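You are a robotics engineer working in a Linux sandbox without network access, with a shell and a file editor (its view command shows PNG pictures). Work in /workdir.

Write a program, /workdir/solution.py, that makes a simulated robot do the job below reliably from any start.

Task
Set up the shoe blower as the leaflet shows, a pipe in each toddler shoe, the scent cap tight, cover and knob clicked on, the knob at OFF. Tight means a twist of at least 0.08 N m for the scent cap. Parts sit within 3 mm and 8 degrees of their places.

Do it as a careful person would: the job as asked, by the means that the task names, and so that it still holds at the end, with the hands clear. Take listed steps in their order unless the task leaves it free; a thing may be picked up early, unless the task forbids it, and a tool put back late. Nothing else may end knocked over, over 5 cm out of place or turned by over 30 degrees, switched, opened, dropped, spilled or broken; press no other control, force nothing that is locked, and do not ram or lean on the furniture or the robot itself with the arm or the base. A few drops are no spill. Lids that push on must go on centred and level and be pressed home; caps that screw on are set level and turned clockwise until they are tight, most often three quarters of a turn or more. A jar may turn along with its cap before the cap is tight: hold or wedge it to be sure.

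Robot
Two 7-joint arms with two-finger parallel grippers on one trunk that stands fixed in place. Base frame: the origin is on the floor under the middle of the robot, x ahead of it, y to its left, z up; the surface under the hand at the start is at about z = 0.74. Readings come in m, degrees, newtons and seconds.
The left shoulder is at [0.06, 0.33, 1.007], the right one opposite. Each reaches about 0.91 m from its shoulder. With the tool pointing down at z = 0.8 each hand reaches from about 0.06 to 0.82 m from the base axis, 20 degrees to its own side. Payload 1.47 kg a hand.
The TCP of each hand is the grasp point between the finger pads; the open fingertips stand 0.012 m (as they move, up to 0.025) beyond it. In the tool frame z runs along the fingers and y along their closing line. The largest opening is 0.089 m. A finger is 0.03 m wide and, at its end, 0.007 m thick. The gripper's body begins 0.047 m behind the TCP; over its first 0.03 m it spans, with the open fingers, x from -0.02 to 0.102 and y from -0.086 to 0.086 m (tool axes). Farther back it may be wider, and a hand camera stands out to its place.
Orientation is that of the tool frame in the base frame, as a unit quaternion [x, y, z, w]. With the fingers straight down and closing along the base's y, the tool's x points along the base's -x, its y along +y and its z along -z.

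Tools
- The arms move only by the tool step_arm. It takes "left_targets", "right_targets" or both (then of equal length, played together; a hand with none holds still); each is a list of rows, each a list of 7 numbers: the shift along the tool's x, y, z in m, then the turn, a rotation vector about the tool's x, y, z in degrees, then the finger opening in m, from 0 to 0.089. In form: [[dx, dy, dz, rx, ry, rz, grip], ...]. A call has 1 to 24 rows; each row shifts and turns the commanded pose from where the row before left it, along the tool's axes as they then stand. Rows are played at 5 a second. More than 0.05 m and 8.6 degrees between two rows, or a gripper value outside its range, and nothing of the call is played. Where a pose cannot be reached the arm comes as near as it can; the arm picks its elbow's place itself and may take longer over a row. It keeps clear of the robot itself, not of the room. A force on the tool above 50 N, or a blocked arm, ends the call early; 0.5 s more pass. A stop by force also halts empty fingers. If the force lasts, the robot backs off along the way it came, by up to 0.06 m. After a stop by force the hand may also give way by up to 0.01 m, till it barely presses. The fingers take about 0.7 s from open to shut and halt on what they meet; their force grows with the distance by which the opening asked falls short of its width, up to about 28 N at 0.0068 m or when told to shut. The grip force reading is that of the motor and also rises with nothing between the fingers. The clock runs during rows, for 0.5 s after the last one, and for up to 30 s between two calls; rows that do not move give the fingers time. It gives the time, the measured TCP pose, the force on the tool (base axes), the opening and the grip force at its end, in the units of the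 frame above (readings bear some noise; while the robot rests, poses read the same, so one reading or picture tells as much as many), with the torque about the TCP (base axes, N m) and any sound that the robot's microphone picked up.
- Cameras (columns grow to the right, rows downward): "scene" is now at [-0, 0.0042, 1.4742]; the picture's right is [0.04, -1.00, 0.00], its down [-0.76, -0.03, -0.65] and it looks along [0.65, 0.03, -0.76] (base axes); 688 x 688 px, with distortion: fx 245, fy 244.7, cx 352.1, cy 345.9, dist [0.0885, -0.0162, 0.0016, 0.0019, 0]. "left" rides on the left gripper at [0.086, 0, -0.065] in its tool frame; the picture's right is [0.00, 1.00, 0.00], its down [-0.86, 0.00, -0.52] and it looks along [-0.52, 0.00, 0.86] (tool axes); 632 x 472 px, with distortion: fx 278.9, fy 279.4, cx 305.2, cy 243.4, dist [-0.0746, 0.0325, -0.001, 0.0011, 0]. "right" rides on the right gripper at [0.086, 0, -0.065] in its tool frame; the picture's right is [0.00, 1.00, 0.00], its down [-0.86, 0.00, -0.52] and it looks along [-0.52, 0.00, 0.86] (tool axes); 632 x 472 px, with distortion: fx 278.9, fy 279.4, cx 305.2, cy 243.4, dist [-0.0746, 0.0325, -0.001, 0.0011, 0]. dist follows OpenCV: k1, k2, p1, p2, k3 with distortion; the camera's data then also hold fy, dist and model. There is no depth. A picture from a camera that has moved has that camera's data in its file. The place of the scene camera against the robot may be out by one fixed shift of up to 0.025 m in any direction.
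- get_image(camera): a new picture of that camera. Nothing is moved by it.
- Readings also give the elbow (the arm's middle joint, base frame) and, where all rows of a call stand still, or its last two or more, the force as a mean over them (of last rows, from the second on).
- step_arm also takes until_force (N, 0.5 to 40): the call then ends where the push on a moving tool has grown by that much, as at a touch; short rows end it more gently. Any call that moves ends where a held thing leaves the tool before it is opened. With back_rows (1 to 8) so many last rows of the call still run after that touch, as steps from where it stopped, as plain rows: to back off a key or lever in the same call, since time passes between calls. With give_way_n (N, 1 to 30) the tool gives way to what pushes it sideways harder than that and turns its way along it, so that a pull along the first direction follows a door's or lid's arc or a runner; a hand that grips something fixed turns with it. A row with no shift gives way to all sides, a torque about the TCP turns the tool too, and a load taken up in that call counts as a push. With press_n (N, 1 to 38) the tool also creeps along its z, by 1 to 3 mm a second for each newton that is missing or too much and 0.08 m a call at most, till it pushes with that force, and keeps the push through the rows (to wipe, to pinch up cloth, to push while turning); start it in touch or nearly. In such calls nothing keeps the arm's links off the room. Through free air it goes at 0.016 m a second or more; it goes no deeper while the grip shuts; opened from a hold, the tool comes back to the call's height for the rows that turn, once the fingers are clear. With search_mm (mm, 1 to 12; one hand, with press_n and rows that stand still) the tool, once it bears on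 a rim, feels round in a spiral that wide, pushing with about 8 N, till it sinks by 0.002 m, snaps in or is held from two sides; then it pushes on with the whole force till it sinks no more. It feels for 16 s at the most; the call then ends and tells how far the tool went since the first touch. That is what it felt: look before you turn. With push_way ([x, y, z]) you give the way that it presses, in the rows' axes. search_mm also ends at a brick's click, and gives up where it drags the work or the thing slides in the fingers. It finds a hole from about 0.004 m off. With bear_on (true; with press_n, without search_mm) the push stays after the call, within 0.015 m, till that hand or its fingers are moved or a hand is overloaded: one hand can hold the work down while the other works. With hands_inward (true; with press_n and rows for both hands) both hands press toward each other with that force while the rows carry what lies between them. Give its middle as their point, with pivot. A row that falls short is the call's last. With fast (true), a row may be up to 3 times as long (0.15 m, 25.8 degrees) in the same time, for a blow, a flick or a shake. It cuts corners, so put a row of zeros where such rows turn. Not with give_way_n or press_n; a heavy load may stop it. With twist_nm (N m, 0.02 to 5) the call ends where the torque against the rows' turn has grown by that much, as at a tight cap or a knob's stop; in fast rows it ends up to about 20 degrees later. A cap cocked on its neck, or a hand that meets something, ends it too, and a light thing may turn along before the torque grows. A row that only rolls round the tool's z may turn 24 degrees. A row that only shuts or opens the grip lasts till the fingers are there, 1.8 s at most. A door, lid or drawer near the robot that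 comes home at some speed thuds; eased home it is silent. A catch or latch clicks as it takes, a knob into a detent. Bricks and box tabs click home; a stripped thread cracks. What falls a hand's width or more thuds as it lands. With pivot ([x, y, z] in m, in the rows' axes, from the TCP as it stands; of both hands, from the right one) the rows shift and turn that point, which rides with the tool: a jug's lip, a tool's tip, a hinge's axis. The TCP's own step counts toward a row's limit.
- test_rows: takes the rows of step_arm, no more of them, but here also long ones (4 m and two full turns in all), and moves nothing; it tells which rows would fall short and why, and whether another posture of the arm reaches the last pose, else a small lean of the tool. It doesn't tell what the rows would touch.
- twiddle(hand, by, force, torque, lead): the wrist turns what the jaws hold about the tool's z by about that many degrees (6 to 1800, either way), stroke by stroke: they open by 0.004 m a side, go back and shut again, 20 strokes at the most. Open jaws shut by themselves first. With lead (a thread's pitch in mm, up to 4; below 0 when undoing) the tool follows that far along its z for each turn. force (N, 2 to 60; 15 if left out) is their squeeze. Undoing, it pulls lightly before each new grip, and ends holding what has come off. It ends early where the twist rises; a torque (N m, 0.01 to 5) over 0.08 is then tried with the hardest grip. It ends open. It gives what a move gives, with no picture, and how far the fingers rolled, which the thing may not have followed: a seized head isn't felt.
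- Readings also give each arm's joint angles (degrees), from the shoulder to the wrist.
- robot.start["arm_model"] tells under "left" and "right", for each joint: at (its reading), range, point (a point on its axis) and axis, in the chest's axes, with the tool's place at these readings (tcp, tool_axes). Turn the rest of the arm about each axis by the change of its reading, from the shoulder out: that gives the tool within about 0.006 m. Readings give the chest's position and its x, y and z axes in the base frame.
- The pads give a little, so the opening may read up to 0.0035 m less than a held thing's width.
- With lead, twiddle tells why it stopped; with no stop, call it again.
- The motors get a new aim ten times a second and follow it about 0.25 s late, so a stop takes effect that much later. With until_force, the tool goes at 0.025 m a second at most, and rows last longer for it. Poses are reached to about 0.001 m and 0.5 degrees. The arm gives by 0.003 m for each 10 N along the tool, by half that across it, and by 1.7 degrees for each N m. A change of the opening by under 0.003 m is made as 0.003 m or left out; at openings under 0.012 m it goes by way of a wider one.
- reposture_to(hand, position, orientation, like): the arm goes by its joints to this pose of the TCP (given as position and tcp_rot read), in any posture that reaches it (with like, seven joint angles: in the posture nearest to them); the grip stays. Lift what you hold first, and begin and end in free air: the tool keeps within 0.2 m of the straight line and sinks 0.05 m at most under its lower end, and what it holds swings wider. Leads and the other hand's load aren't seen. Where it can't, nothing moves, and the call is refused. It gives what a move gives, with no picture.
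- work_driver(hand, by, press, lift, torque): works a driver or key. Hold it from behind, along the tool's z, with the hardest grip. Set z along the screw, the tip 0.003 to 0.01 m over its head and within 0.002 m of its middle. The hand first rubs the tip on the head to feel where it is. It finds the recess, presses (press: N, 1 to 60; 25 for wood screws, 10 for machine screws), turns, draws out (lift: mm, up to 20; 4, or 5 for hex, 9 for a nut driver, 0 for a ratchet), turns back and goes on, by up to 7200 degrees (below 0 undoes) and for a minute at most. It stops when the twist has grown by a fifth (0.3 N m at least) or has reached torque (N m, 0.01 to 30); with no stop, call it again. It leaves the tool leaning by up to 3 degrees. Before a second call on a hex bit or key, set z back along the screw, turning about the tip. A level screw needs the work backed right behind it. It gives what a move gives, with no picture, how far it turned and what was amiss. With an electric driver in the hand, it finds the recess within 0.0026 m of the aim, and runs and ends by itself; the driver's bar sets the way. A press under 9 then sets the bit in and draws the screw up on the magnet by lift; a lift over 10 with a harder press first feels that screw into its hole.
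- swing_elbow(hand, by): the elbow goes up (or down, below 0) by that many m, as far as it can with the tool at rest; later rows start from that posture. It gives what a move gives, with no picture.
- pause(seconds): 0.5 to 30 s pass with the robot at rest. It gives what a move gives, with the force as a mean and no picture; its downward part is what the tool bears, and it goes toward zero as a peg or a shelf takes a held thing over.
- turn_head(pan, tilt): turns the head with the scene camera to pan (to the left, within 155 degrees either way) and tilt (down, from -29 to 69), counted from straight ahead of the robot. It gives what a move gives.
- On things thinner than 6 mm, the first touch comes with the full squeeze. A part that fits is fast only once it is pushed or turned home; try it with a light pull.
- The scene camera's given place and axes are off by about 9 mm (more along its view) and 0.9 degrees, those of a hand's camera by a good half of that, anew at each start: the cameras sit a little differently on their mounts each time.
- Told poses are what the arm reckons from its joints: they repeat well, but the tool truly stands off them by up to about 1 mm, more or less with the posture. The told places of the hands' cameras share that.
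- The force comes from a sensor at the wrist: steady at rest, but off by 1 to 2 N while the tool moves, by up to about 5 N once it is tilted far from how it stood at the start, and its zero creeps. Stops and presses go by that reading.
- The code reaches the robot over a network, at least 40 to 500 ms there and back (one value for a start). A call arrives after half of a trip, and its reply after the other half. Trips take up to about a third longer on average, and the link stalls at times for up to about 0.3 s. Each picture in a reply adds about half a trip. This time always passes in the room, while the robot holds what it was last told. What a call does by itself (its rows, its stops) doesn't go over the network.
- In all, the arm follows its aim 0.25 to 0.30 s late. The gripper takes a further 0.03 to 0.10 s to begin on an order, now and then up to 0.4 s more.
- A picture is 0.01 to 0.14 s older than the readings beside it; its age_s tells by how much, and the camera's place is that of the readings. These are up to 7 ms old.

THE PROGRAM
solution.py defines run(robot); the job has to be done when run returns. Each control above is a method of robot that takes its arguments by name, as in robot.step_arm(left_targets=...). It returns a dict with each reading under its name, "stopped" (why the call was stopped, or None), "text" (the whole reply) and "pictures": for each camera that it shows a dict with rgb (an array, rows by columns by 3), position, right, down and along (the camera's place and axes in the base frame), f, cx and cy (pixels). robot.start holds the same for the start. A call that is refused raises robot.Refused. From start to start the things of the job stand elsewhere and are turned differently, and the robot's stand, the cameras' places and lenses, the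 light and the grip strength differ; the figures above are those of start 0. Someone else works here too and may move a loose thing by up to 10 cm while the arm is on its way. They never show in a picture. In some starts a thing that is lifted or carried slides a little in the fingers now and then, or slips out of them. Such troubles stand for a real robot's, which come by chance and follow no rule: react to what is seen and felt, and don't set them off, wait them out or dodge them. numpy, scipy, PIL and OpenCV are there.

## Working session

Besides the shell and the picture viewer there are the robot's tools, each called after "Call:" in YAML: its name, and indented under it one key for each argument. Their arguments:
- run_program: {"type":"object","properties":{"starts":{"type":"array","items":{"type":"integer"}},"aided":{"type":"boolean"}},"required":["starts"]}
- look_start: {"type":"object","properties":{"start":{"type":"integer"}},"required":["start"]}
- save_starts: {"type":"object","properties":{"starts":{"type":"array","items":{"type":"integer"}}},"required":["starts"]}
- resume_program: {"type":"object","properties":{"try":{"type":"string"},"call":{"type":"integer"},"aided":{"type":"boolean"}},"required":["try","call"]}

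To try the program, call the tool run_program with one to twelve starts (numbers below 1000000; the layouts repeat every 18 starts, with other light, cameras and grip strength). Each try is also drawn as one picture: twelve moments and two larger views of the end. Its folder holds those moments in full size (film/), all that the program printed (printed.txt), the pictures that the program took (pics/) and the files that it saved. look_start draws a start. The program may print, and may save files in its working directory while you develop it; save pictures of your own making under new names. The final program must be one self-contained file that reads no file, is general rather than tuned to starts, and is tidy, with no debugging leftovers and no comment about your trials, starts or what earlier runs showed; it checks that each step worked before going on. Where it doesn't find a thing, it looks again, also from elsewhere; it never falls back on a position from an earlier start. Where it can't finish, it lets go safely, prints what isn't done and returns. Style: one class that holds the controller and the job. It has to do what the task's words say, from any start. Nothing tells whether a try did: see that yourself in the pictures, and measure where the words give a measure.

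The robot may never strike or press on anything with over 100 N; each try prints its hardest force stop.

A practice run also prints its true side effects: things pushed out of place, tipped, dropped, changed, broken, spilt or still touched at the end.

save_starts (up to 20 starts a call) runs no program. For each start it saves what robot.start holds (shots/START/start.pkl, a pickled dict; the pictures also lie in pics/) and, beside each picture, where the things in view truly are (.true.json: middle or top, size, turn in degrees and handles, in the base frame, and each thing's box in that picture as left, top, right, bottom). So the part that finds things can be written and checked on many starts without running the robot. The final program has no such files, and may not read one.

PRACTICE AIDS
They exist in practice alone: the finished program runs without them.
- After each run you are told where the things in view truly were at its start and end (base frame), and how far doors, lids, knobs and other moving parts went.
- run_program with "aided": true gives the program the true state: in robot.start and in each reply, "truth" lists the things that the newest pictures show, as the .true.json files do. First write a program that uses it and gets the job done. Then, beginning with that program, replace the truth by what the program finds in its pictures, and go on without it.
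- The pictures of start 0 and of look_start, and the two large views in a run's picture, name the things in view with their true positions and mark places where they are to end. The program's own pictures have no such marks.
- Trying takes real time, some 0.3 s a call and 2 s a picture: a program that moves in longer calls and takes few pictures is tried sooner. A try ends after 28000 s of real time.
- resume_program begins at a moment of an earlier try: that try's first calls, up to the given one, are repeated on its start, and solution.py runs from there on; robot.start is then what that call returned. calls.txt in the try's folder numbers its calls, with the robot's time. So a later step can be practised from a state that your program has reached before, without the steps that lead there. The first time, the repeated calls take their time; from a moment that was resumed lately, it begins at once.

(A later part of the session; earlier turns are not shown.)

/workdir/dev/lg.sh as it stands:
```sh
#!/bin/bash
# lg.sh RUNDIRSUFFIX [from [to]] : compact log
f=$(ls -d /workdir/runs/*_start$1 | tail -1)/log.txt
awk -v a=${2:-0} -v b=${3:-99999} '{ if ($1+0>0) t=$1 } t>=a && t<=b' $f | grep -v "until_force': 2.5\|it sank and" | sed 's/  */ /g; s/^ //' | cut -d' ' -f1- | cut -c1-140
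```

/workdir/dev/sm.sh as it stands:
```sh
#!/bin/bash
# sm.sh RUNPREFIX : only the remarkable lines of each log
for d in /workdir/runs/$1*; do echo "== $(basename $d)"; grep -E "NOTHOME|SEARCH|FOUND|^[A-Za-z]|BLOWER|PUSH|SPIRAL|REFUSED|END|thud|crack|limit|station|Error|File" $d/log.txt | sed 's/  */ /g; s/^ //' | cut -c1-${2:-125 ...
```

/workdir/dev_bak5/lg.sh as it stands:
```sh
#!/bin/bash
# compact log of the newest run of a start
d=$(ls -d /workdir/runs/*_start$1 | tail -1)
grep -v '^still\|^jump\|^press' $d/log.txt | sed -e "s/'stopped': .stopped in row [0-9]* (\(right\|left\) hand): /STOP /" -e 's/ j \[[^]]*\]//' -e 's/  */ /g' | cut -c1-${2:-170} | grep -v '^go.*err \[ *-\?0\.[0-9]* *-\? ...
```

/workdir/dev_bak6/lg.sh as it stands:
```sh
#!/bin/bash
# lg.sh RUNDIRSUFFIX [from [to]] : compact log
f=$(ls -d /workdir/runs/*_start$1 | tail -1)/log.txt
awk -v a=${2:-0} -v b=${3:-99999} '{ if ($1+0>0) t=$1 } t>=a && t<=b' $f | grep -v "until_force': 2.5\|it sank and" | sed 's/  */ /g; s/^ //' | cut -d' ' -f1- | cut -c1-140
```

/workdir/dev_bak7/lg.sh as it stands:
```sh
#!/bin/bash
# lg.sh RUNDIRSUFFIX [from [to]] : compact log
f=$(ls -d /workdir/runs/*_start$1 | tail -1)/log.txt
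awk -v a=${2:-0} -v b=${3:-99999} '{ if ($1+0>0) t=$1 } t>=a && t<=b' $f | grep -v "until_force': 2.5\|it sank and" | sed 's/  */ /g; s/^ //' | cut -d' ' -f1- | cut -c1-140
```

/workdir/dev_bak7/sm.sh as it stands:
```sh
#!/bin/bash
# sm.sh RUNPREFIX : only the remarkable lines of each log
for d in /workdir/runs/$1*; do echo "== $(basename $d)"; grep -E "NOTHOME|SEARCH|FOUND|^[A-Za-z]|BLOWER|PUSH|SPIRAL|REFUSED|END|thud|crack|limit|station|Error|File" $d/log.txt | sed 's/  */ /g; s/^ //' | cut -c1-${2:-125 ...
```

Call:
run_program:
  starts: [55,56,57,63,64,71]
  aided: true

```text
start 55: the program ran to its end; ended at 3327 s after 2000 calls; force stops 0; side effects: none; picture: runs/020_start55/film.png
truly, at the start (base frame, m): riser tube middle [0.603, -0.205, 0.773], turned -90.0 degrees; air pipe middle [0.709, -0.205, 0.789], turned -90.0 degrees; riser tube middle [0.603, -0.263, 0.773], turned -90.0 degrees; air pipe middle [0.709, -0.263, 0.789], turned -90.0 degrees; riser tube middle [0.598, -0.334, 0.773], turned -160.0 degrees; air pipe middle [0.709, -0.321, 0.789], turned -90.0 degrees; riser tube middle [0.582, -0.383, 0.773], turned 172.0 degrees; air pipe middle [0.709, -0.379, 0.789], turned -90.0 degrees; air filter middle [0.543, -0.342, 0.77], turned -90.0 degrees; scent cartridge middle [0.507, -0.325, 0.769], turned -98.0 degrees; red toddler shoe middle [0.463, 0.403, 0.778], turned 27.0 degrees; red toddler shoe middle [0.697, 0.47, 0.778], turned 89.0 degrees; blue toddler shoe middle [0.594, 0.412, 0.778], turned -94.0 degrees; blue toddler shoe middle [0.816, 0.467, 0.778], turned 59.0 degrees; filter cover middle [0.436, -0.341, 0.76], turned 58.0 degrees; scent cap middle [0.444, -0.231, 0.762], turned -153.0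 degrees
truly, at the end (base frame, m): riser tube middle [0.661, 0.218, 0.811], turned -127.0 degrees; air pipe middle [0.619, -0.082, 0.824], turned -90.0 degrees; riser tube middle [0.661, -0.082, 0.811], turned -92.0 degrees; air pipe middle [0.619, 0.013, 0.825], turned -89.0 degrees; riser tube middle [0.661, 0.123, 0.811], turned 164.0 degrees; air pipe middle [0.619, 0.122, 0.825], turned -89.0 degrees; riser tube middle [0.661, 0.013, 0.811], turned -162.0 degrees; air pipe middle [0.619, 0.219, 0.824], turned -91.0 degrees; red toddler shoe middle [0.538, 0.123, 0.776], turned 180.0 degrees; red toddler shoe middle [0.538, 0.218, 0.776], turned 180.0 degrees; blue toddler shoe middle [0.538, -0.081, 0.776], turned -180.0 degrees; blue toddler shoe middle [0.539, 0.013, 0.776], turned 180.0 degrees; filter cover middle [0.724, 0.193, 0.819], turned 89.0 degrees; scent cap middle [0.724, 0.048, 0.816], turned 172.0 degrees; timer knob middle [0.724, -0.072, 0.796], turned -90.0 degrees; draining board middle [0.638, 0.407, 0.744], turned -91.0 degrees

start 56: the program ran to its end; ended at 1854 s after 1270 calls; force stops 0; side effects: none; picture: runs/020_start56/film.png
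truly, at the start (base frame, m): riser tube middle [0.581, -0.184, 0.773], turned -171.0 degrees; air pipe middle [0.709, -0.205, 0.789], turned -90.0 degrees; riser tube middle [0.603, -0.263, 0.773], turned -90.0 degrees; air pipe middle [0.709, -0.263, 0.789], turned -90.0 degrees; riser tube middle [0.603, -0.321, 0.773], turned -90.0 degrees; air pipe middle [0.709, -0.321, 0.789], turned -90.0 degrees; riser tube middle [0.603, -0.379, 0.773], turned -90.0 degrees; air pipe middle [0.666, -0.464, 0.753], turned -85.0 degrees; air filter middle [0.543, -0.342, 0.77], turned -90.0 degrees; scent cartridge middle [0.522, -0.176, 0.769], turned -122.0 degrees; red toddler shoe middle [0.445, 0.408, 0.778], turned 2.0 degrees; red toddler shoe middle [0.664, 0.418, 0.778], turned 89.0 degrees; blue toddler shoe middle [0.585, 0.41, 0.778], turned -93.0 degrees; blue toddler shoe middle [0.796, 0.415, 0.778], turned 88.0 degrees; filter cover middle [0.318, -0.359, 0.754], turned 34.0 degrees; scent cap middle [0.46, -0.27, 0.763], turned 180.0 degrees
truly, at the end (base frame, m): riser tube middle [0.661, 0.218, 0.811], turned 112.0 degrees; air pipe middle [0.619, 0.012, 0.824], turned -88.0 degrees; riser tube middle [0.661, 0.013, 0.811], turned -65.0 degrees; air pipe middle [0.619, 0.122, 0.825], turned -88.0 degrees; riser tube middle [0.661, -0.082, 0.811], turned -74.0 degrees; air pipe middle [0.619, 0.218, 0.825], turned -90.0 degrees; riser tube middle [0.661, 0.123, 0.811], turned -131.0 degrees; air pipe middle [0.619, -0.082, 0.825], turned -90.0 degrees; red toddler shoe middle [0.54, 0.124, 0.776], turned 180.0 degrees; red toddler shoe middle [0.539, 0.218, 0.776], turned -180.0 degrees; blue toddler shoe middle [0.538, -0.082, 0.776], turned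 -180.0 degrees; blue toddler shoe middle [0.54, 0.014, 0.776], turned 178.0 degrees; filter cover middle [0.724, 0.193, 0.819], turned 90.0 degrees; scent cap middle [0.724, 0.048, 0.816], turned 94.0 degrees; timer knob middle [0.724, -0.072, 0.796], turned -92.0 degrees; draining board middle [0.63, 0.406, 0.744], turned -90.0 degrees

start 57: the program ran to its end; ended at 1817 s after 1328 calls; force stops 0; side effects: none; picture: runs/020_start57/film.png
truly, at the start (base frame, m): riser tube middle [0.603, -0.105, 0.773], turned -90.0 degrees; air pipe middle [0.709, -0.105, 0.789], turned -90.0 degrees; riser tube middle [0.603, -0.163, 0.773], turned -90.0 degrees; air pipe middle [0.709, -0.163, 0.789], turned -90.0 degrees; riser tube middle [0.603, -0.221, 0.773], turned -90.0 degrees; air pipe middle [0.709, -0.221, 0.789], turned -90.0 degrees; riser tube middle [0.603, -0.279, 0.773], turned -90.0 degrees; air pipe middle [0.709, -0.279, 0.789], turned -90.0 degrees; air filter middle [0.543, -0.242, 0.77], turned -90.0 degrees; scent cartridge middle [0.521, -0.055, 0.756], turned 5.0 degrees; red toddler shoe middle [0.457, 0.513, 0.778], turned -36.0 degrees; red toddler shoe middle [0.686, 0.527, 0.778], turned -86.0 degrees; blue toddler shoe middle [0.595, 0.525, 0.778], turned -87.0 degrees; blue toddler shoe middle [0.823, 0.587, 0.777], turned -55.0 degrees; filter cover middle [0.423, -0.232, 0.754], turned 92.0 degrees; scent cap middle [0.438, -0.141, 0.76], turned 125.0 degrees
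truly, at the end (base frame, m): riser tube middle [0.661, 0.318, 0.811], turned -110.0 degrees; air pipe middle [0.619, 0.318, 0.825], turned -90.0 degrees; riser tube middle [0.661, 0.223, 0.811], turned -160.0 degrees; air pipe middle [0.619, 0.113, 0.824], turned -89.0 degrees; riser tube middle [0.661, 0.113, 0.811], turned -82.0 degrees; air pipe middle [0.619, 0.018, 0.824], turned -90.0 degrees; riser tube middle [0.661, 0.018, 0.811], turned -89.0 degrees; air pipe middle [0.619, 0.224, 0.825], turned -91.0 degrees; red toddler shoe middle [0.538, 0.224, 0.776], turned 179.0 degrees; red toddler shoe middle [0.539, 0.319, 0.776], turned 178.0 degrees; blue toddler shoe middle [0.54, 0.018, 0.776], turned -180.0 degrees; blue toddler shoe middle [0.542, 0.113, 0.776], turned -179.0 degrees; filter cover middle [0.724, 0.293, 0.819], turned 90.0 degrees; scent cap middle [0.724, 0.148, 0.816], turned 50.0 degrees; timer knob middle [0.724, 0.028, 0.796], turned -89.0 degrees; folded grey shorts middle [0.374, -0.628, 0.764], turned -89.0 degrees

start 63: the program ran to its end; ended at 1396 s after 1112 calls; force stops 0; side effects: none; picture: runs/020_start63/film.png
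truly, at the start (base frame, m): riser tube middle [0.603, -0.205, 0.773], turned -90.0 degrees; air pipe middle [0.709, -0.205, 0.789], turned -90.0 degrees; riser tube middle [0.603, -0.263, 0.773], turned -90.0 degrees; air pipe middle [0.709, -0.263, 0.789], turned -90.0 degrees; riser tube middle [0.603, -0.321, 0.773], turned -90.0 degrees; air pipe middle [0.709, -0.321, 0.789], turned -90.0 degrees; riser tube middle [0.603, -0.379, 0.773], turned -90.0 degrees; air pipe middle [0.709, -0.379, 0.789], turned -90.0 degrees; air filter middle [0.543, -0.342, 0.77], turned -90.0 degrees; scent cartridge middle [0.523, -0.153, 0.756], turned 178.0 degrees; red toddler shoe middle [0.495, 0.402, 0.778], turned -86.0 degrees; red toddler shoe middle [0.697, 0.505, 0.778], turned -81.0 degrees; blue toddler shoe middle [0.585, 0.41, 0.778], turned -93.0 degrees; blue toddler shoe middle [0.8, 0.489, 0.778], turned 89.0 degrees; filter cover middle [0.438, -0.361, 0.761], turned -43.0 degrees; scent cap middle [0.44, -0.242, 0.761], turned -89.0 degrees
truly, at the end (base frame, m): riser tube middle [0.661, 0.218, 0.811], turned -121.0 degrees; air pipe middle [0.619, -0.082, 0.825], turned -89.0 degrees; riser tube middle [0.661, 0.013, 0.811], turned -103.0 degrees; air pipe middle [0.619, 0.013, 0.825], turned -90.0 degrees; riser tube middle [0.661, 0.123, 0.811], turned -78.0 degrees; air pipe middle [0.619, 0.123, 0.825], turned -90.0 degrees; riser tube middle [0.661, -0.082, 0.811], turned -170.0 degrees; air pipe middle [0.619, 0.219, 0.824], turned -91.0 degrees; red toddler shoe middle [0.539, 0.123, 0.776], turned -180.0 degrees; red toddler shoe middle [0.54, 0.218, 0.776], turned 180.0 degrees; blue toddler shoe middle [0.539, -0.083, 0.776], turned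 180.0 degrees; blue toddler shoe middle [0.538, 0.014, 0.776], turned 179.0 degrees; filter cover middle [0.724, 0.193, 0.819], turned -90.0 degrees; scent cap middle [0.724, 0.048, 0.816], turned 176.0 degrees; timer knob middle [0.724, -0.072, 0.796], turned -91.0 degrees; draining board middle [0.63, 0.406, 0.744], turned -90.0 degrees

start 64: the program ran to its end; ended at 3209 s after 1979 calls; force stops 0; side effects: none; picture: runs/020_start64/film.png
truly, at the start (base frame, m): riser tube middle [0.603, -0.105, 0.773], turned -90.0 degrees; air pipe middle [0.709, -0.105, 0.789], turned -90.0 degrees; riser tube middle [0.603, -0.163, 0.773], turned -90.0 degrees; air pipe middle [0.709, -0.163, 0.789], turned -90.0 degrees; riser tube middle [0.603, -0.221, 0.773], turned -90.0 degrees; air pipe middle [0.709, -0.221, 0.789], turned -90.0 degrees; riser tube middle [0.603, -0.279, 0.773], turned -90.0 degrees; air pipe middle [0.709, -0.279, 0.789], turned -90.0 degrees; air filter middle [0.543, -0.242, 0.77], turned -90.0 degrees; scent cartridge middle [0.556, -0.055, 0.755], turned -22.0 degrees; red toddler shoe middle [0.495, 0.502, 0.778], turned -86.0 degrees; red toddler shoe middle [0.675, 0.502, 0.778], turned -92.0 degrees; blue toddler shoe middle [0.585, 0.51, 0.778], turned -93.0 degrees; blue toddler shoe middle [0.805, 0.585, 0.778], turned -158.0 degrees; filter cover middle [0.467, -0.261, 0.762], turned 52.0 degrees; scent cap middle [0.48, -0.14, 0.763], turned 90.0 degrees
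truly, at the end (base frame, m): riser tube middle [0.661, 0.318, 0.811], turned -105.0 degrees; air pipe middle [0.619, 0.319, 0.825], turned -90.0 degrees; riser tube middle [0.661, 0.223, 0.811], turned -175.0 degrees; air pipe middle [0.619, 0.223, 0.824], turned -89.0 degrees; riser tube middle [0.661, 0.113, 0.811], turned -88.0 degrees; air pipe middle [0.619, 0.115, 0.824], turned -92.0 degrees; riser tube middle [0.661, 0.018, 0.811], turned -61.0 degrees; air pipe middle [0.619, 0.018, 0.824], turned -90.0 degrees; red toddler shoe middle [0.539, 0.318, 0.776], turned -180.0 degrees; red toddler shoe middle [0.539, 0.223, 0.776], turned -179.0 degrees; blue toddler shoe middle [0.54, 0.018, 0.776], turned 180.0 degrees; blue toddler shoe middle [0.54, 0.113, 0.776], turned -180.0 degrees; filter cover middle [0.724, 0.293, 0.819], turned 90.0 degrees; scent cap middle [0.724, 0.148, 0.816], turned 6.0 degrees; timer knob middle [0.724, 0.028, 0.796], turned -90.0 degrees; folded grey shorts middle [0.374, -0.628, 0.764], turned -89.0 degrees

start 71: the program ran to its end; ended at 1828 s after 1189 calls; force stops 0; side effects: none; picture: runs/020_start71/film.png
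truly, at the start (base frame, m): riser tube middle [0.603, -0.205, 0.773], turned -90.0 degrees; air pipe middle [0.709, -0.205, 0.789], turned -90.0 degrees; riser tube middle [0.603, -0.263, 0.773], turned -90.0 degrees; air pipe middle [0.709, -0.263, 0.789], turned -90.0 degrees; riser tube middle [0.603, -0.321, 0.773], turned -90.0 degrees; air pipe middle [0.709, -0.321, 0.789], turned -90.0 degrees; riser tube middle [0.603, -0.379, 0.773], turned -90.0 degrees; air pipe middle [0.709, -0.379, 0.789], turned -90.0 degrees; air filter middle [0.543, -0.342, 0.77], turned -90.0 degrees; scent cartridge middle [0.514, -0.184, 0.769], turned 40.0 degrees; red toddler shoe middle [0.45, 0.401, 0.778], turned -114.0 degrees; red toddler shoe middle [0.672, 0.408, 0.778], turned -94.0 degrees; blue toddler shoe middle [0.582, 0.42, 0.778], turned -95.0 degrees; blue toddler shoe middle [0.813, 0.473, 0.778], turned 132.0 degrees; filter cover middle [0.273, -0.302, 0.754], turned -102.0 degrees; scent cap middle [0.442, -0.251, 0.761], turned 82.0 degrees
truly, at the end (base frame, m): riser tube middle [0.66, 0.218, 0.811], turned -125.0 degrees; air pipe middle [0.619, -0.082, 0.825], turned -90.0 degrees; riser tube middle [0.661, 0.013, 0.811], turned -76.0 degrees; air pipe middle [0.619, 0.014, 0.825], turned -91.0 degrees; riser tube middle [0.66, 0.124, 0.811], turned -119.0 degrees; air pipe middle [0.618, 0.123, 0.824], turned -89.0 degrees; riser tube middle [0.661, -0.081, 0.811], turned 135.0 degrees; air pipe middle [0.618, 0.218, 0.824], turned -89.0 degrees; red toddler shoe middle [0.538, 0.123, 0.776], turned -180.0 degrees; red toddler shoe middle [0.538, 0.219, 0.776], turned 180.0 degrees; blue toddler shoe middle [0.538, -0.082, 0.776], turned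 -180.0 degrees; blue toddler shoe middle [0.538, 0.015, 0.776], turned -180.0 degrees; filter cover middle [0.724, 0.193, 0.819], turned -90.0 degrees; scent cap middle [0.724, 0.048, 0.816], turned -6.0 degrees; timer knob middle [0.724, -0.072, 0.796], turned -93.0 degrees; draining board middle [0.627, 0.414, 0.744], turned -92.0 degrees
```

```bash
cd /workdir; dev/sm.sh 020 110 | awk '!(/NOTHOME/ && $0==p){print} {p=$0}' | head -170
```

```text
== 020_start55
104 53 REFUSED reposture_to it found no way there; nothing moved
106 54 REFUSED reposture_to it found no way there; nothing moved
108 55 REFUSED reposture_to it found no way there; nothing moved
164 93 NOTHOME cartridge 6.1 18.0 25.8
cartridge: it isn't where it was
248 156 SEARCH cartridge (55.2 -23.3 57.1)
363 208 FOUND (61.6 -12.4 76.0) t111 0.36 T(0.6 7.6 5.0) t68/4 p39
363 208 NOTHOME cartridge 7.6 9.7 68.1
cartridge: it isn't where it was
376 215 SEARCH cartridge (61.3 -13.6 76.0)
508 274 FOUND (68.4 -37.7 76.7) t109 0.43 T(7.3 -17.7 5.7) t70/4 p58
508 274 NOTHOME cartridge 18.8 10.4 70.3
508 274 PLAN cartridge R 16.8 w23 (68.4 -37.7 76.7) l42>69 h97 -> station (-300.0 -68.0 11.9) l19>-180 h-180 c
cartridge: it isn't where it was
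520 282 SEARCH cartridge (58.9 -46.0 76.7)
628 335 FOUND (65.2 -17.7 77.9) t117 0.36 T(4.2 2.4 6.9) t62/4 p75
628 335 NOTHOME cartridge 4.0 11.6 62.4
cartridge: it isn't where it was
640 343 SEARCH cartridge (65.3 -17.4 77.9)
801 408 FOUND (70.6 -14.2 79.1) t111 0.39 T(9.6 5.8 8.1) t68/4 p95
801 408 NOTHOME cartridge 10.4 12.8 68.4
cartridge: it isn't where it was
809 413 SEARCH cartridge (70.5 -14.1 79.1)
957 480 FOUND (62.9 -26.8 81.6) t109 0.35 T(1.8 -6.8 10.6) t70/4 p116
957 480 NOTHOME cartridge 6.9 15.3 70.2
cartridge: it isn't where it was
963 483 SEARCH cartridge (62.6 -27.0 81.6)
1110 546 FOUND (71.4 -12.5 75.7) t90 0.41 T(10.4 7.5 4.7) t90/4 p136
1110 546 NOTHOME cartridge 12.0 9.4 90.2
cartridge: it isn't where it was
1120 550 SEARCH cartridge (78.2 -8.1 75.7)
1273 617 FOUND (62.3 -25.7 81.9) t111 0.39 T(1.2 -5.6 10.9) t69/4 p157
1273 617 NOTHOME cartridge 5.7 15.6 68.6
cartridge: it isn't where it was
1284 623 SEARCH cartridge (62.8 -27.0 81.9)
1402 672 FOUND (71.8 -15.3 81.9) t100 0.40 T(10.7 4.7 10.9) t79/4 p173
1402 672 NOTHOME cartridge 10.9 15.6 79.1
cartridge: it has moved
1416 680 SEARCH cartridge (63.2 -19.4 81.9)
1514 719 FOUND (61.3 -22.6 92.0) t8 0.36 T(0.3 -2.6 21.0) t8/4 p186
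1514 719 NOTHOME cartridge 2.7 25.7 8.1
cartridge: it isn't where it was
1532 731 SEARCH cartridge (63.6 -23.0 92.0)
1631 770 FOUND (60.0 -22.4 92.0) t0 0.35 T(-1.0 -2.4 21.0) t0/4 p200
1631 770 NOTHOME cartridge 3.1 25.7 0.0
cartridge: it isn't where it was
1645 777 SEARCH cartridge (60.2 -20.1 92.0)
1713 807 FOUND (61.0 -20.1 70.7) t0 0.71 T(0.0 -0.1 -0.3) t0/4 p210
1713 807 PUSH cartridge
1756 829 PLAN filter R 7.0 w13 (-120.8 -409.7 30.4) l0>88 h90 -> station (-300.0 -68.0 22.4) l0>-60 h-60 cpu0
1810 875 NOTHOME filter 409.8 -45.0 30.0
1938 967 SPIRAL [[-0.0011, -0.0006, 0.0001]]
1962 982 NOTHOME knob 0.5 1.2 1.5
1962 982 PUSH knob
cap: it isn't where it was
2020 1016 SEARCH cap (-232.9 -298.0 21.4)
2039 1027 FOUND (-270.2 -278.7 15.0) t0 0.66 T(-1.3 0.3 0.0) t0/0 p239
2039 1027 NOTHOME cap 421.1 -61.0 0.0
2106 1078 NOTHOME cap 0.1 5.5 0.0
2315 1217 SPIRAL [[0.0001, 0.0004, -0.0022]]
2594 1421 SPIRAL [[-0.0014, 0.0, -0.0002]]
2733 1535 NOTHOME blue shoe 3.1 0.0 0.9
blue shoe: no free way was found
2868 1643 REFUSED reposture_to it found no way there; nothing moved
2868 1643 REFUSED reposture_to it found no way there; nothing moved
2896 1670 NOTHOME blue shoe 216.9 -6.0 45.0
blue shoe: no free way was found
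2898 1671 NOTHOME blue shoe 216.9 -6.0 45.0
blue shoe: it slipped out of the fingers
2924 1693 SEARCH blue shoe (-105.0 -57.1 146.8)
2941 1703 FOUND (-139.7 -60.1 6.0) t0 0.44 T(0.3 -0.1 -0.0) t0/0 p330
2941 1703 NOTHOME blue shoe 17.4 0.0 2.5
The shoe blower is set up.
3326 1995 END cpu 395 mem 316
== 020_start56
145 78 PLAN filter R 7.0 w13 (-119.7 -409.5 30.4) l0>89 h90 -> station (-300.0 -68.6 22.4) l0>-60 h-60 cpu0
198 117 NOTHOME filter 410.3 -45.0 29.9
334 205 SPIRAL [[-0.0026, 0.0016, -0.0101]]
441 275 NOTHOME cap 0.2 5.5 0.1
585 358 PLAN cover R 7.2 w27 (-343.5 -426.7 14.5) l10>-145 h-145 -> station (-300.0 -68.6 14.5) l10>149 h150 c
cover: it isn't where it was
602 371 SEARCH cover (-343.2 -426.5 14.5)
617 381 FOUND (-397.7 -419.6 14.5) t0 0.76 T(-0.8 0.0 0.5) t0/0 p53
617 381 NOTHOME cover 712.6 -65.0 58.4
1425 967 PLAN pipe R 13.8 w21 (-34.1 -565.7 14.2) l27>-17 h-11 -> station (0.2 -150.0 120.0) l65>-44 h135 cpu1
1486 1006 SPIRAL [[-0.0019, 0.0014, -0.0273]]
pipe: it doesn't go in
1540 1050 NOTHOME pipe 335.8 -108.2 126.2
1540 1050 PLAN pipe R 10.6 w21 (-320.9 -28.5 13.5) l35>176 h0 -> station (0.2 -150.0 120.0) l54>-44 h-44 cpu1
1597 1087 SPIRAL [[0.0001, 0.0009, -0.0188]]
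pipe: it doesn't go in
1649 1128 NOTHOME pipe 335.3 -110.2 126.7
1649 1128 PLAN pipe R 10.8 w21 (-320.0 -27.5 11.5) l35>179 h-178 -> station (0.2 -150.0 120.0) l54>-44 h135 cp
1714 1179 NOTHOME pipe 4.4 -0.1 45.9
The shoe blower is set up.
1853 1270 END cpu 94 mem 317
== 020_start57
48 26 PLAN cartridge L 9.9 w23 (-140.6 -223.5 15.6) l30>-86 h-91 -> station (-300.0 -167.6 21.0) l50>180 h0 cp
126 67 NOTHOME cartridge 390.7 -45.3 0.0
185 103 SPIRAL [[-0.0012, -0.0002, -0.0097]]
346 217 SPIRAL [[-0.0012, 0.0007, 0.0001]]
370 233 NOTHOME knob 0.5 1.6 0.0
370 233 PUSH knob
cap: it isn't where it was
428 270 SEARCH cap (-224.8 -308.6 19.3)
448 281 FOUND (-297.9 -268.4 15.0) t0 0.66 T(0.4 -0.9 0.0) t0/0 p43
448 281 NOTHOME cap 437.3 -61.0 0.0
517 334 NOTHOME cap 0.1 5.2 0.1
669 434 PLAN cover R 10.6 w29 (-238.9 -400.3 13.9) l44>92 h-87 -> station (-300.0 -167.6 46.9) l45>119 h120 cp
697 455 REFUSED reposture_to it found no way there; nothing moved
724 478 NOTHOME cover 466.2 -32.6 103.9
753 503 ! repo {} the held thing left the tool; the commanded p thud
cover: it slipped out of the fingers
756 504 SEARCH cover (-184.5 -87.2 152.7)
771 513 FOUND (-298.2 -7.8 13.9) t90 0.61 T(0.0 -0.2 -0.1) t90/90 p68
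771 513 NOTHOME cover 384.0 -65.6 101.6
771 513 PLAN cover R 9.8 w29 (-298.2 -7.8 13.9) l44>143 h-36 -> station (-300.0 -167.6 46.9) l45>-60 h-60 cpu0
821 555 NOTHOME cover 465.6 -32.6 105.3
878 597 SPIRAL [[-0.0011, 0.0009, -0.0056]]
1313 936 PLAN blue shoe L 14.7 w44 (154.4 417.5 9.4) l21>3 h-59 -> station (-340.0 -167.6 0.0) l30>149 h83 cpu
1370 983 NOTHOME blue shoe 244.1 -6.0 90.1
1607 1167 SPIRAL [[-0.0064, 0.001, -0.007]]
1628 1180 NOTHOME pipe 8.1 7.0 11.5
The shoe blower is set up.
1817 1327 END cpu 92 mem 316
== 020_start63
112 61 SPIRAL [[-0.0015, -0.0009, -0.0059]]
141 81 PLAN filter R 7.0 w13 (-119.5 -409.0 30.4) l0>95 h90 -> station (-300.0 -68.0 22.4) l0>-60 h-60 cpu0
185 123 NOTHOME filter 410.8 -45.0 30.0
321 235 NOTHOME knob 0.4 1.3 0.0
321 235 PUSH knob
428 305 SPIRAL [[-0.001, 0.0012, -0.0047]]
445 318 NOTHOME cap 0.2 5.4 0.0
621 444 SPIRAL [[0.0026, -0.0006, -0.0057]]
riser: it isn't where it was
774 570 SEARCH riser (-58.3 -331.4 33.0)
786 580 FOUND (-118.9 -270.8 33.0) t0 0.49 T(-0.2 0.2 0.0) t0/0 p76
786 580 NOTHOME riser 246.4 -37.0 0.0
The shoe blower is set up.
1395 1112 END cpu 76 mem 322
== 020_start64
54 26 PLAN cartridge L 9.7 w23 (-106.5 -223.8 15.6) l28>-88 h-91 -> station (-300.0 -167.4 21.0) l50>180 h0 cp
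145 70 NOTHOME cartridge 390.9 -45.3 0.0
325 188 NOTHOME filter 0.6 1.5 0.3
325 188 PUSH filter
487 294 NOTHOME knob 11.8 6.2 37.2
579 354 NOTHOME knob 10.4 6.0 145.3
579 354 PLAN knob R 9.1 w31 (53.2 -134.6 61.4) l13>31 h-22 -> station (-300.0 -167.4 9.7) l20>135 h135 cpu3
knob: it isn't where it was
590 357 SEARCH knob (55.0 -134.9 61.4)
617 367 FOUND (53.0 -134.6 60.4) t90 0.37 T? p54
617 367 NOTHOME knob 10.6 5.0 112.5
617 367 PLAN knob L 12.3 w31 (53.0 -134.6 60.4) l31>-76 h-76 -> station (-300.0 -167.4 9.7) l58>59 h-120 cpu3
knob: it has moved
631 372 SEARCH knob (55.2 -135.7 60.4)
646 381 FOUND (54.0 -134.5 62.6) t24 0.37 T? p58
646 381 NOTHOME knob 9.8 7.2 128.4
646 381 PLAN knob R 9.7 w31 (54.0 -134.5 62.6) l17>14 h168 -> station (-300.0 -167.4 9.7) l40>165 h-15 cpu3
knob: it has moved
662 387 SEARCH knob (52.5 -136.1 62.6)
683 397 FOUND (53.5 -135.9 60.3) t78 0.33 T? p62
683 397 NOTHOME knob 9.5 4.9 78.9
683 397 PLAN knob R 13.6 w31 (53.5 -135.9 60.3) l27>69 h120 -> station (-300.0 -167.4 9.7) l58>150 h-30 cpu2
knob: it isn't where it was
697 403 SEARCH knob (52.5 -134.8 60.4)
717 413 FOUND (52.7 -134.9 61.8) t42 0.46 T? p66
717 413 NOTHOME knob 10.7 6.4 43.0
717 413 PLAN knob L 9.3 w31 (52.7 -134.9 61.8) l13>-6 h155 -> station (-300.0 -167.4 9.7) l30>90 h90 cpu3
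779 457 NOTHOME knob 363.5 -45.7 66.4
```

```bash
cd /workdir && dev/sm.sh 020 110 | awk '!(/NOTHOME/ && $0==p){print} {p=$0}' | tail -n +171; dev/lg.sh 55 95 260
```

```text
864 518 NOTHOME knob 10.8 5.6 23.6
924 550 SPIRAL [[-0.0005, -0.0014, -0.0016]]
932 552 SPIRAL [[0.002, 0.0001, -0.0079]]
961 569 NOTHOME knob 0.3 -0.4 10.5
1034 616 NOTHOME knob 0.5 1.3 0.0
1034 616 PUSH knob
1149 689 NOTHOME cap 0.1 5.3 0.1
blue shoe: it isn't where it was
1768 1082 SEARCH blue shoe (-76.2 342.9 8.0)
1786 1092 FOUND (-161.6 358.3 8.0) t0 0.38 T(0.5 -0.3 0.0) t0/0 p155
1786 1092 NOTHOME blue shoe 509.8 2.0 91.9
blue shoe: the arm doesn't get there
1873 1153 NOTHOME blue shoe 217.8 -6.0 89.8
1902 1174 ! repo {} the held thing left the tool; the commanded p thud
blue shoe: it slipped out of the fingers
1905 1175 SEARCH blue shoe (-315.3 -210.3 225.0)
1920 1184 FOUND (-344.0 -226.9 0.0) t0 0.45 T(1.0 -0.5 0.0) t0/0 p170
1920 1184 NOTHOME blue shoe 234.0 -6.0 65.0
pipe: it slipped out of the fingers
2254 1412 SEARCH pipe (55.1 -458.0 155.0)
2277 1423 FOUND (87.8 -292.4 62.1) t80 0.68 T(-1.6 -2.3 0.6) t81/80 p208
2277 1423 NOTHOME pipe 360.3 -59.6 87.7
pipe: it has moved
2388 1493 SEARCH pipe (88.0 -335.0 80.1)
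2416 1504 FOUND (86.0 -347.1 60.9) t90 0.72 T(-0.6 -1.8 0.3) t91/90 p222
2416 1504 NOTHOME pipe 306.9 -60.8 93.6
pipe: it isn't where it was
2528 1573 SEARCH pipe (86.9 -389.0 80.5)
2548 1582 FOUND (154.3 -391.6 38.3) t42 0.59 T(-1.8 -2.2 0.1) t42/43 p235
2548 1582 NOTHOME pipe 291.0 -83.4 48.5
2696 1678 SEARCH pipe (-7.8 149.8 121.9)
2715 1687 FOUND (-6.9 151.5 121.6) t9 0.33 T(0.8 -0.3 -0.8) t10/9 p252
2796 1738 SEARCH pipe (-7.6 149.7 121.7)
2814 1747 FOUND (-6.8 151.4 121.5) t9 0.34 T(0.8 -0.1 -0.8) t9/9 p264
2900 1798 SEARCH pipe (-7.7 149.8 121.9)
2918 1807 FOUND (-6.7 151.7 121.5) t9 0.33 T(1.0 0.5 -0.8) t9/9 p276
3000 1858 SEARCH pipe (-7.8 149.9 121.9)
3018 1867 FOUND (-6.7 151.7 121.6) t9 0.34 T(0.9 0.3 -0.6) t9/9 p288
3103 1918 SEARCH pipe (-7.4 150.0 121.7)
3122 1927 FOUND (-6.8 151.4 121.6) t9 0.35 T(0.9 0.0 -0.7) t9/9 p300
The shoe blower is set up.
3208 1979 END cpu 180 mem 320
== 020_start71
144 64 SPIRAL [[0.0, -0.0003, -0.0085]]
174 82 PLAN filter R 7.0 w13 (-119.6 -409.9 30.4) l0>94 h90 -> station (-300.0 -68.5 22.4) l0>-60 h-60 cpu0
234 126 NOTHOME filter 410.8 -45.0 30.9
395 231 NOTHOME knob 0.4 1.0 3.0
395 231 PUSH knob
522 313 NOTHOME cap 0.1 5.5 0.0
890 545 SPIRAL [[-0.0012, -0.0023, -0.02]]
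1698 1110 NOTHOME blue shoe 2.9 0.0 0.6
The shoe blower is set up.
1827 1189 END cpu 86 mem 321
103 52 fit held p12 0.35 g1 (3.4 -1.2 5.9) (-0.3 23.1 1.0) T(1.2 -2.5 -7.5) t23/0
104 53 REFUSED reposture_to it found no way there; nothing moved
106 54 REFUSED reposture_to it found no way there; nothing moved
108 55 REFUSED reposture_to it found no way there; nothing moved
126 67 fit held p13 0.35 g0 (-0.3 -0.3 -0.3) (-0.0 0.2 0.0) T(3.0 1.5 -5.6) t0/24
131 72 fit held p14 0.36 g0 (0.1 0.5 0.0) (0.1 0.0 -0.2) T(2.8 1.1 -6.0) t1/23
153 86 put (0.5 -3.7 10.9) 0.6
164 93 fit exam p16 0.68 g2 (-2.5 -1.7 6.3) 26.3 T(0.2 0.2 0.3) t26/26
164 93 NOTHOME cartridge 6.1 18.0 25.8
164 93 NOTHOME cartridge 6.1 18.0 25.8
164 93 PLAN cartridge R 4.6 w23 (60.3 -25.8 84.3) l30>31 h149 -> seat (62.0 -20.0 66.3) l19>14 h-165 cpu1
173 98 fit pick p17 0.46 g0 (-1.2 0.5 0.0) 0.8 T(-1.0 0.7 0.3) t26/26
177 103 fit pick p18 0.52 g0 (0.0 0.2 0.0) 0.4 T(-1.0 0.8 0.3) t26/26
195 118 fit held p20 0.31 g1 (-3.9 -1.3 3.6) (0.2 2.5 0.3) T(-4.0 -0.7 -4.8) t2/1
202 124 fit held p21 0.28 g0 (0.2 0.1 0.0) (0.0 -0.1 0.0) T(-4.6 -2.0 -5.0) t1/3
207 130 fit held p22 0.31 g0 (0.2 -0.3 0.1) (0.1 0.1 0.1) T(-4.5 -1.2 -4.5) t0/3
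238 149 put (-6.3 -3.8 -9.2) 1.0
248 156 fit exam p24 0.26 g1 (-0.2 0.0 -0.6) 5.9 T(-5.9 -3.3 -13.9) t5/4
cartridge: it isn't where it was
248 156 SEARCH cartridge (55.2 -23.3 57.1)
```

```bash
cd /workdir && export OMP_NUM_THREADS=1 && dev/lg.sh 55 0 104; awk '$1>=30 && $1<=53' runs/020_start55/moves.txt | cut -c1-150 | head -30; grep imprint runs/020_start55/moves.txt | head -3; python3 dev/o.py s 55:11:cartridge 55:12 55:13 55:14 55:19:cartridge 55:20 55:23:cartridge 55:24:cartridge
```

```text
/workdir/runs/020_start55
46 26 SURVEY [ 662. 68. 740.] -0.02 cpu28 red49 red49 blu45 blu41 ris71 ris70 ris63 ris56 fil37 cap64 car64 kno50 pip60 pip57 pip55 pip55 co
46 26 PLAN cartridge R 4.6 w23 (-156.0 -392.8 29.0) l20>175 h175 -> seat (62.0 -20.0 66.3) l20>14 h14 cpu0
78 30 fit pick p9 0.60 g0 (-0.7 0.4 0.0) 0.0 T(-1.7 0.6 0.0) t0/0
82 35 fit pick p10 0.70 g0 (-0.1 0.1 0.0) 0.0 T(-1.8 0.7 0.0) t0/0
103 52 fit held p12 0.35 g1 (3.4 -1.2 5.9) (-0.3 23.1 1.0) T(1.2 -2.5 -7.5) t23/0
104 53 REFUSED reposture_to it found no way there; nothing moved
31 80 step r  (-139.9 -393.7 98.4) F (-0.5 1.2 -0.9) M [-0.17, -0.03, 0.04] w36.0   
32 81 step r  (-141.4 -393.7 96.6) F (-0.8 1.2 -1.1) M [-0.16, -0.05, 0.04] w36.0   
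33 82 step r  (-140.2 -393.7 96.6) F (-0.9 1.2 -1.2) M [-0.17, -0.07, 0.05] w36.0   
36 84 step r  (-141.2 -393.5 97.6) F (-0.5 1.0 -1.0) M [-0.13, -0.03, 0.03] w36.0   
37 85 step r  (-141.1 -393.7 97.1) F (-0.6 1.0 -1.2) M [-0.14, -0.03, 0.03] w36.0   
38 87 step r {'until_force': 4} (-152.6 -393.2 63.6) F (-0.6 1.2 -1.1) M [-0.17, -0.03, 0.06] w36.0   
41 90 step r  (-152.6 -393.1 64.0) F (-0.6 1.2 -1.0) M [-0.15, -0.04, 0.05] w23.9   
42 91 step r  (-152.6 -393.1 64.0) F (-0.6 1.2 -0.9) M [-0.16, -0.04, 0.05] w23.9   
43 92 step r  (-152.5 -393.3 89.5) F (-0.8 1.3 -1.4) M [-0.16, -0.04, 0.06] w23.9   
44 94 step r  (-152.7 -393.4 123.8) F (-0.8 1.3 -1.6) M [-0.17, -0.05, 0.06] w23.9   
45 95 step r  (-152.5 -393.3 161.8) F (-0.9 1.2 -1.5) M [-0.15, -0.05, 0.05] w23.9   
46 99 repo r  (57.8 -20.3 160.8) F (0.4 -0.8 1.1) M [0.09, 0.11, 0.03] w23.9 [21, 51, 18, 60, -24, 52, -153]  
47 100 step r  (58.2 -20.3 143.6) F (0.9 -0.5 1.6) M [0.08, 0.21, 0.04] w23.9   
48 101 step r  (57.4 -22.0 140.0) F (0.7 -1.1 0.8) M [0.15, 0.13, 0.05] w23.9   
49 102 step r  (57.5 -20.0 140.4) F (0.7 -0.8 0.6) M [0.1, 0.14, 0.04] w23.9   
50 102 step r  (57.7 -20.6 141.4) F (0.7 -0.9 0.7) M [0.11, 0.15, 0.04] w23.9   
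53 105 step r  (57.1 -20.9 166.6) F (0.6 -0.9 0.1) M [0.11, 0.11, 0.04] w23.9   
      imprint p11 39 T(-1.8 0.7 0.0) t0/0
      imprint p19 72 T(-1.0 0.8 0.3) t26/26
      imprint p215 96 T(-0.3 0.5 0.4) t0/0
```

View /workdir/v/a.png

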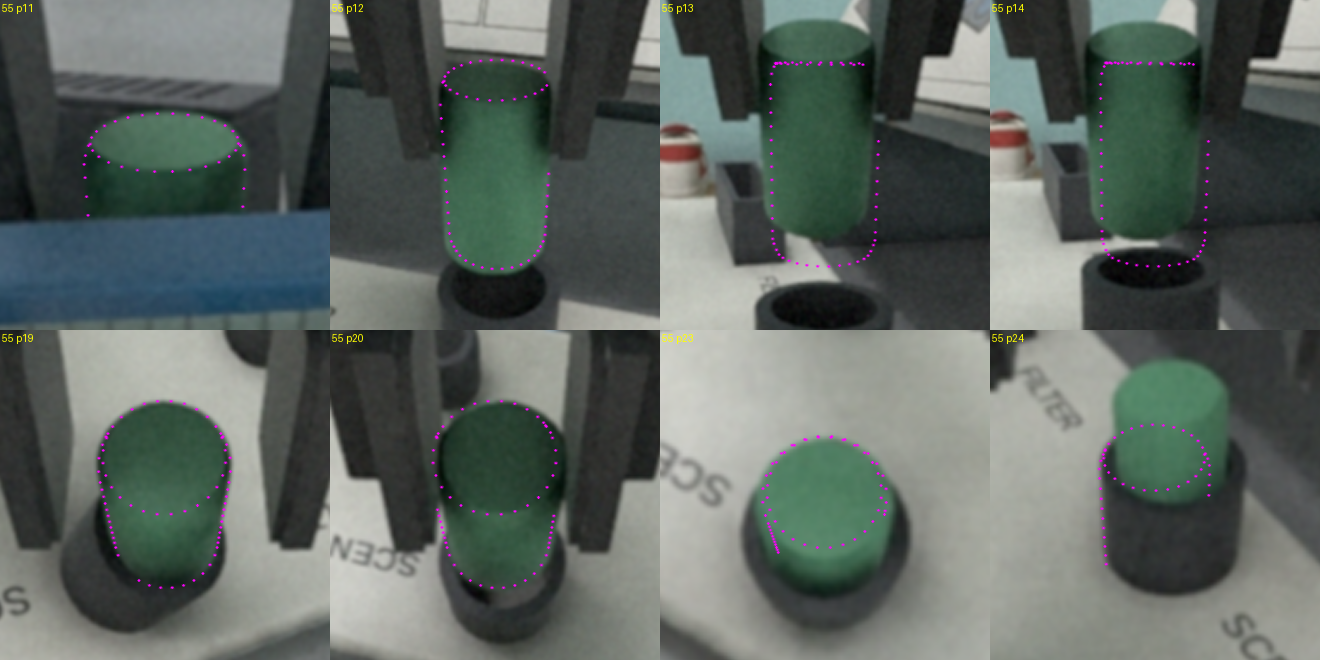

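```bash
cd /workdir && for d in runs/01[89]* runs/020*; do awk -v d=$(basename $d) '/PLAN/{k=$4} /fit held.* g1/{print d,k,$5,$6,$8,$9,$10,$11,$12,$13,$14,$15,$16,$17}' $d/log.txt; done | cut -c1-130; sed -n 60,168p dev/p3_vision.py
```

```text
018_start0 blue p65 0.31 (0.4 -2.8 -0.0) (0.7 -1.7 -1.1) T(0.5 0.4 0.8) t1/2
018_start2 blue p61 0.26 (0.0 3.2 0.4) (-0.5 -1.1 2.3) T(1.5 0.2 -0.0) t1/2
019_start36 filter p19 0.59 (-2.2 0.5 5.2) (0.3 -1.3 -0.0) T(-1.9 0.4 -1.2) t1/1
019_start43 pipe p149 0.29 (-0.1 1.2 16.0) (-1.5 -10.6 1.0) T(-2.5 -7.2 -9.8) t10/14
019_start43 pipe p150 0.34 (0.9 -0.8 5.7) (-0.0 -6.6 -0.7) T(-2.6 -7.4 -11.6) t7/14
019_start47 cartridge p23 0.31 (-2.7 -0.1 2.2) (-0.3 2.0 -0.4) T(-1.7 0.4 -3.6) t2/0
019_start49 pipe p167 0.38 (-4.4 -2.3 3.4) (0.2 -4.2 -2.5) T(-1.0 2.1 0.1) t2/5
019_start50 filter p19 0.63 (-1.9 0.8 7.0) (0.1 -0.4 0.2) T(1.6 -1.5 -1.0) t0/0
019_start51 cartridge p19 0.48 (-0.3 -0.5 3.3) (0.3 9.2 0.2) T(-2.1 1.9 -3.2) t9/12
019_start51 cover p71 0.57 (-0.9 -0.3 6.0) (0.1 -0.3 -0.1) T(0.4 0.4 0.4) t0/1
020_start55 cartridge p12 0.35 (3.4 -1.2 5.9) (-0.3 23.1 1.0) T(1.2 -2.5 -7.5) t23/0
020_start55 cartridge p20 0.31 (-3.9 -1.3 3.6) (0.2 2.5 0.3) T(-4.0 -0.7 -4.8) t2/1
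020_start55 cover p255 0.29 (11.4 0.5 9.9) (-0.1 16.8 0.7) T(0.8 4.8 -8.4) t17/4
020_start55 cover p257 0.18 (-8.7 -0.2 -8.1) (0.1 -2.9 -0.6) T(-0.6 -0.6 4.0) t4/4
020_start55 blue p300 0.28 (5.2 -0.5 -0.8) (0.9 -7.7 0.5) T(-1.9 0.3 -1.2) t8/5
020_start56 knob p34 0.25 (1.9 -0.2 -1.8) (0.2 3.6 -0.2) T?   
020_start56 blue p113 0.25 (1.7 3.3 -1.5) (-0.3 0.9 1.7) T(1.5 -1.0 1.9) t1/2
020_start56 pipe p143 0.53 (10.8 2.2 -2.8) (1.6 -0.9 5.5) T(0.2 0.5 1.5) t91/90
020_start56 pipe p155 0.51 (-1.6 -2.0 -8.0) (-3.9 -5.5 2.0) T(-1.6 0.2 -0.4) t84/84
020_start57 blue p135 0.26 (-2.9 2.3 3.0) (-1.0 -0.9 -1.8) T(-0.0 0.3 3.0) t2/4
020_start64 knob p36 0.18 (-10.1 -0.0 5.7) (-0.3 -18.2 -1.0) T?   
020_start64 knob p38 0.38 (0.8 0.1 -1.6) (-0.0 -5.7 -0.3) T?   
020_start64 knob p46 0.39 (-2.8 2.2 5.4) (-0.3 6.6 -1.2) T?   
020_start64 knob p77 0.30 (-11.1 -0.2 5.1) (-0.4 -21.8 -1.3) T?   
020_start64 blue p160 0.26 (2.6 1.5 13.4) (-1.4 -3.7 1.1) T(-0.3 0.5 -2.7) t4/1
020_start64 blue p188 0.28 (-5.3 -0.1 -0.4) (0.1 1.8 -0.1) T(0.6 -1.1 0.7) t2/2
020_start64 pipe p196 0.34 (0.0 0.2 0.7) (-0.3 3.4 -0.2) T(0.6 -1.0 -0.6) t3/4
def project(view, points):
    local = (points - view.pose[:3, 3]) @ view.pose[:3, :3]
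    return local[..., :2] / np.maximum(local[..., 2:], 1e-3) * view.focal + view.centre, local[..., 2]


def shows(view, point):
    """Whether a point lies well within a picture, and near enough."""
    pixel, depth = project(view, point)
    return bool(0.05 < depth < 0.5 and np.all(np.abs(pixel - view.centre) < 0.8 * view.centre))


def lookup(image, pixels):
    """Nearest values of an image; pixels outside it take the border's."""
    column = np.clip(np.rint(pixels[..., 0]), 0, image.shape[1] - 1).astype(np.intp)
    return image[np.clip(np.rint(pixels[..., 1]), 0, image.shape[0] - 1).astype(np.intp), column]


def hidden(view, points, triangles, margin=0.8 * MM):
    """Which points lie behind any of the triangles."""
    pixels, depth = project(view, points)
    corners, far = project(view, triangles)
    low, high = corners.min(1), corners.max(1)
    edge1, edge2 = corners[:, 1] - corners[:, 0], corners[:, 2] - corners[:, 0]
    area = edge1[:, 0] * edge2[:, 1] - edge1[:, 1] * edge2[:, 0]
    near = np.flatnonzero((far.min(1) > 5 * MM) & (area < -1e-6) & (high > pixels.min(0, initial=1e9)).all(1)
                          & (low < pixels.max(0, initial=-1e9)).all(1))
    u, v = pixels[:, :1], pixels[:, 1:]
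    i, j = np.nonzero((u >= low[near, 0]) & (u <= high[near, 0]) & (v >= low[near, 1]) & (v <= high[near, 1]))
    j = near[j]
    offset = pixels[i] - corners[j, 0]
    s = (offset[:, 0] * edge2[j, 1] - offset[:, 1] * edge2[j, 0]) / area[j]
    t = (offset[:, 1] * edge1[j, 0] - offset[:, 0] * edge1[j, 1]) / area[j]
    nearness = (1 - s - t) / far[j, 0] + s / far[j, 1] + t / far[j, 2]
    covered = (s >= 0) & (t >= 0) & (s + t <= 1) & (nearness * (depth[i] - margin) > 1)
    return np.bincount(i[covered], minlength=len(points)) > 0


def outline(view, mesh, pose, screens=()):
    """The visible edge samples of a mesh: pixels, directions across them and the paints on both sides."""
    eye = apply(inverse(pose), view.pose[None, :3, 3])
    facing = np.einsum("nsj,nj->ns", mesh.sides, eye - mesh.points) > 0
    index = np.flatnonzero((facing[:, 0] != facing[:, 1]) | (facing[:, 0] & mesh.sharp))
    points = apply(pose, mesh.points[index])
    pixels, depth = project(view, points)
    keep = lookup(view.valid, pixels) & (depth > 0.03)
    keep[keep] = ~hidden(view, points[keep], np.concatenate([apply(pose, mesh.triangles), view.hand, *screens]))
    index, points, pixels = index[keep], points[keep], pixels[keep]
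    along = (project(view, points + 1e-4 * mesh.tangents[index] @ pose[:3, :3].T)[0] - pixels) / 1e-4
    return Record(index=index, points=points, pixels=pixels, across=unit(along) @ [[0, -1], [1, 0]],
                  coats=np.where(facing[index], mesh.coats[index], ANY),
                  weight=np.minimum(np.linalg.norm(along, axis=1) * mesh.length[index], 6.0))


def colour_steps(view, line, reach):
    """The strongest steps in colour across each edge sample: their offsets in pixels and their credit."""
    offsets = np.arange(-reach - 3, reach + 3.1)
    grid = line.pixels[:, None] + offsets[:, None] * line.across[:, None]
    sideways = (line.across @ [[0, -1], [1, 0]])[:, None]
    strip = sum(cv2.remap(view.rgb, (grid + k * sideways).astype(np.float32), None, cv2.INTER_LINEAR,
                          borderMode=cv2.BORDER_REPLICATE) for k in (-1.3, 0, 1.3)) / 3
    slope = np.linalg.norm(strip[:, 2:] - strip[:, :-2], axis=2) / 2
    before, middle, after = slope[:, 1:-3], slope[:, 2:-2], slope[:, 3:-1]
    place = offsets[3:-3] + np.clip((before - after) / np.minimum(before + after - 2 * middle, -1e-6) / 2, -0.5, 0.5)
    credit = (middle >= before) * (middle > after) * middle ** 2 / (middle ** 2 + 3.5 ** 2)
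    tone = tones(strip / view.white)
    credit *= (0.2 + 0.8 * likeness(tone[:, 5:-1], line.coats[:, :1])) * (0.2 + 0.8 * likeness(tone[:, 1:-5], line.coats[:, 1:]))
    best = np.argsort(-credit, axis=1)[:, :4]
    return np.take_along_axis(place, best, 1), np.take_along_axis(credit, best, 1)


def motion_across(view, line, pivot):
    """Pixels that the samples move across their edges for a shift and a turn about the pivot."""
    local = (line.points - view.pose[:3, 3]) @ view.pose[:3, :3]
    lateral = line.across * view.focal / local[:, 2:]
    push = np.column_stack([lateral, -np.sum(lateral * local[:, :2], 1) / local[:, 2]]) @ view.pose[:3, :3].T
    return np.column_stack([push, np.cross(line.points - pivot, push)])


def step_toward(rows, blur, doubt, drift):
    """The change of some values that draws edge samples onto the steps near them.

    rows hold the samples' motions for each value, their weights and their steps; drift is the change made so far.
    """
    motion, weight, places, credit = map(np.concatenate, zip(*rows))
    stiffness, change = np.diag(1 / np.square(doubt)), np.zeros(len(doubt))
    for narrowing in (1.0, 1.0, 0.8, 0.8, 0.6, 0.6):
        share = credit * np.exp(-0.5 * ((places - (motion @ change)[:, None]) / (blur * narrowing)) ** 2)
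        total = share.sum(1) + 1e-9
        weighted = motion.T * (weight / (6 * blur ** 2) * total / (total + 0.25))
        change = np.linalg.solve(weighted @ motion + stiffness, weighted @ ((share * places).sum(1) / total) - stiffness @ drift)
    return change


def fit(mesh, pose, views, screens, doubt, blurs=(4.0, 2.0, 1.0), axes=np.eye(3)):
    """Moves a mesh until its edges lie on the pictures' edges.

    screens are triangles that may hide it; doubt is that in the first pose, along and about the given axes.
    """
    first, middle, axes = pose, mesh.skin.mean(0, keepdims=True), np.kron(np.eye(2), axes)
    for blur in blurs:
        pivot = apply(pose, middle)[0]
        lines = [(view, outline(view, mesh, pose, screens)) for view in views]
        rows = [(motion_across(view, line, pivot) @ axes, line.weight, *colour_steps(view, line, int(2.5 * blur) + 1))
                for view, line in lines if len(line.weight)]
        if rows:
            drift = np.r_[pivot - apply(first, middle)[0], Rotation.from_matrix(pose[:3, :3] @ first[:3, :3].T).as_rotvec()]
            pose = shift(pivot) @ twist(axes @ step_toward(rows, blur, doubt, drift @ axes)) @ shift(-pivot) @ pose
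    return pose
```

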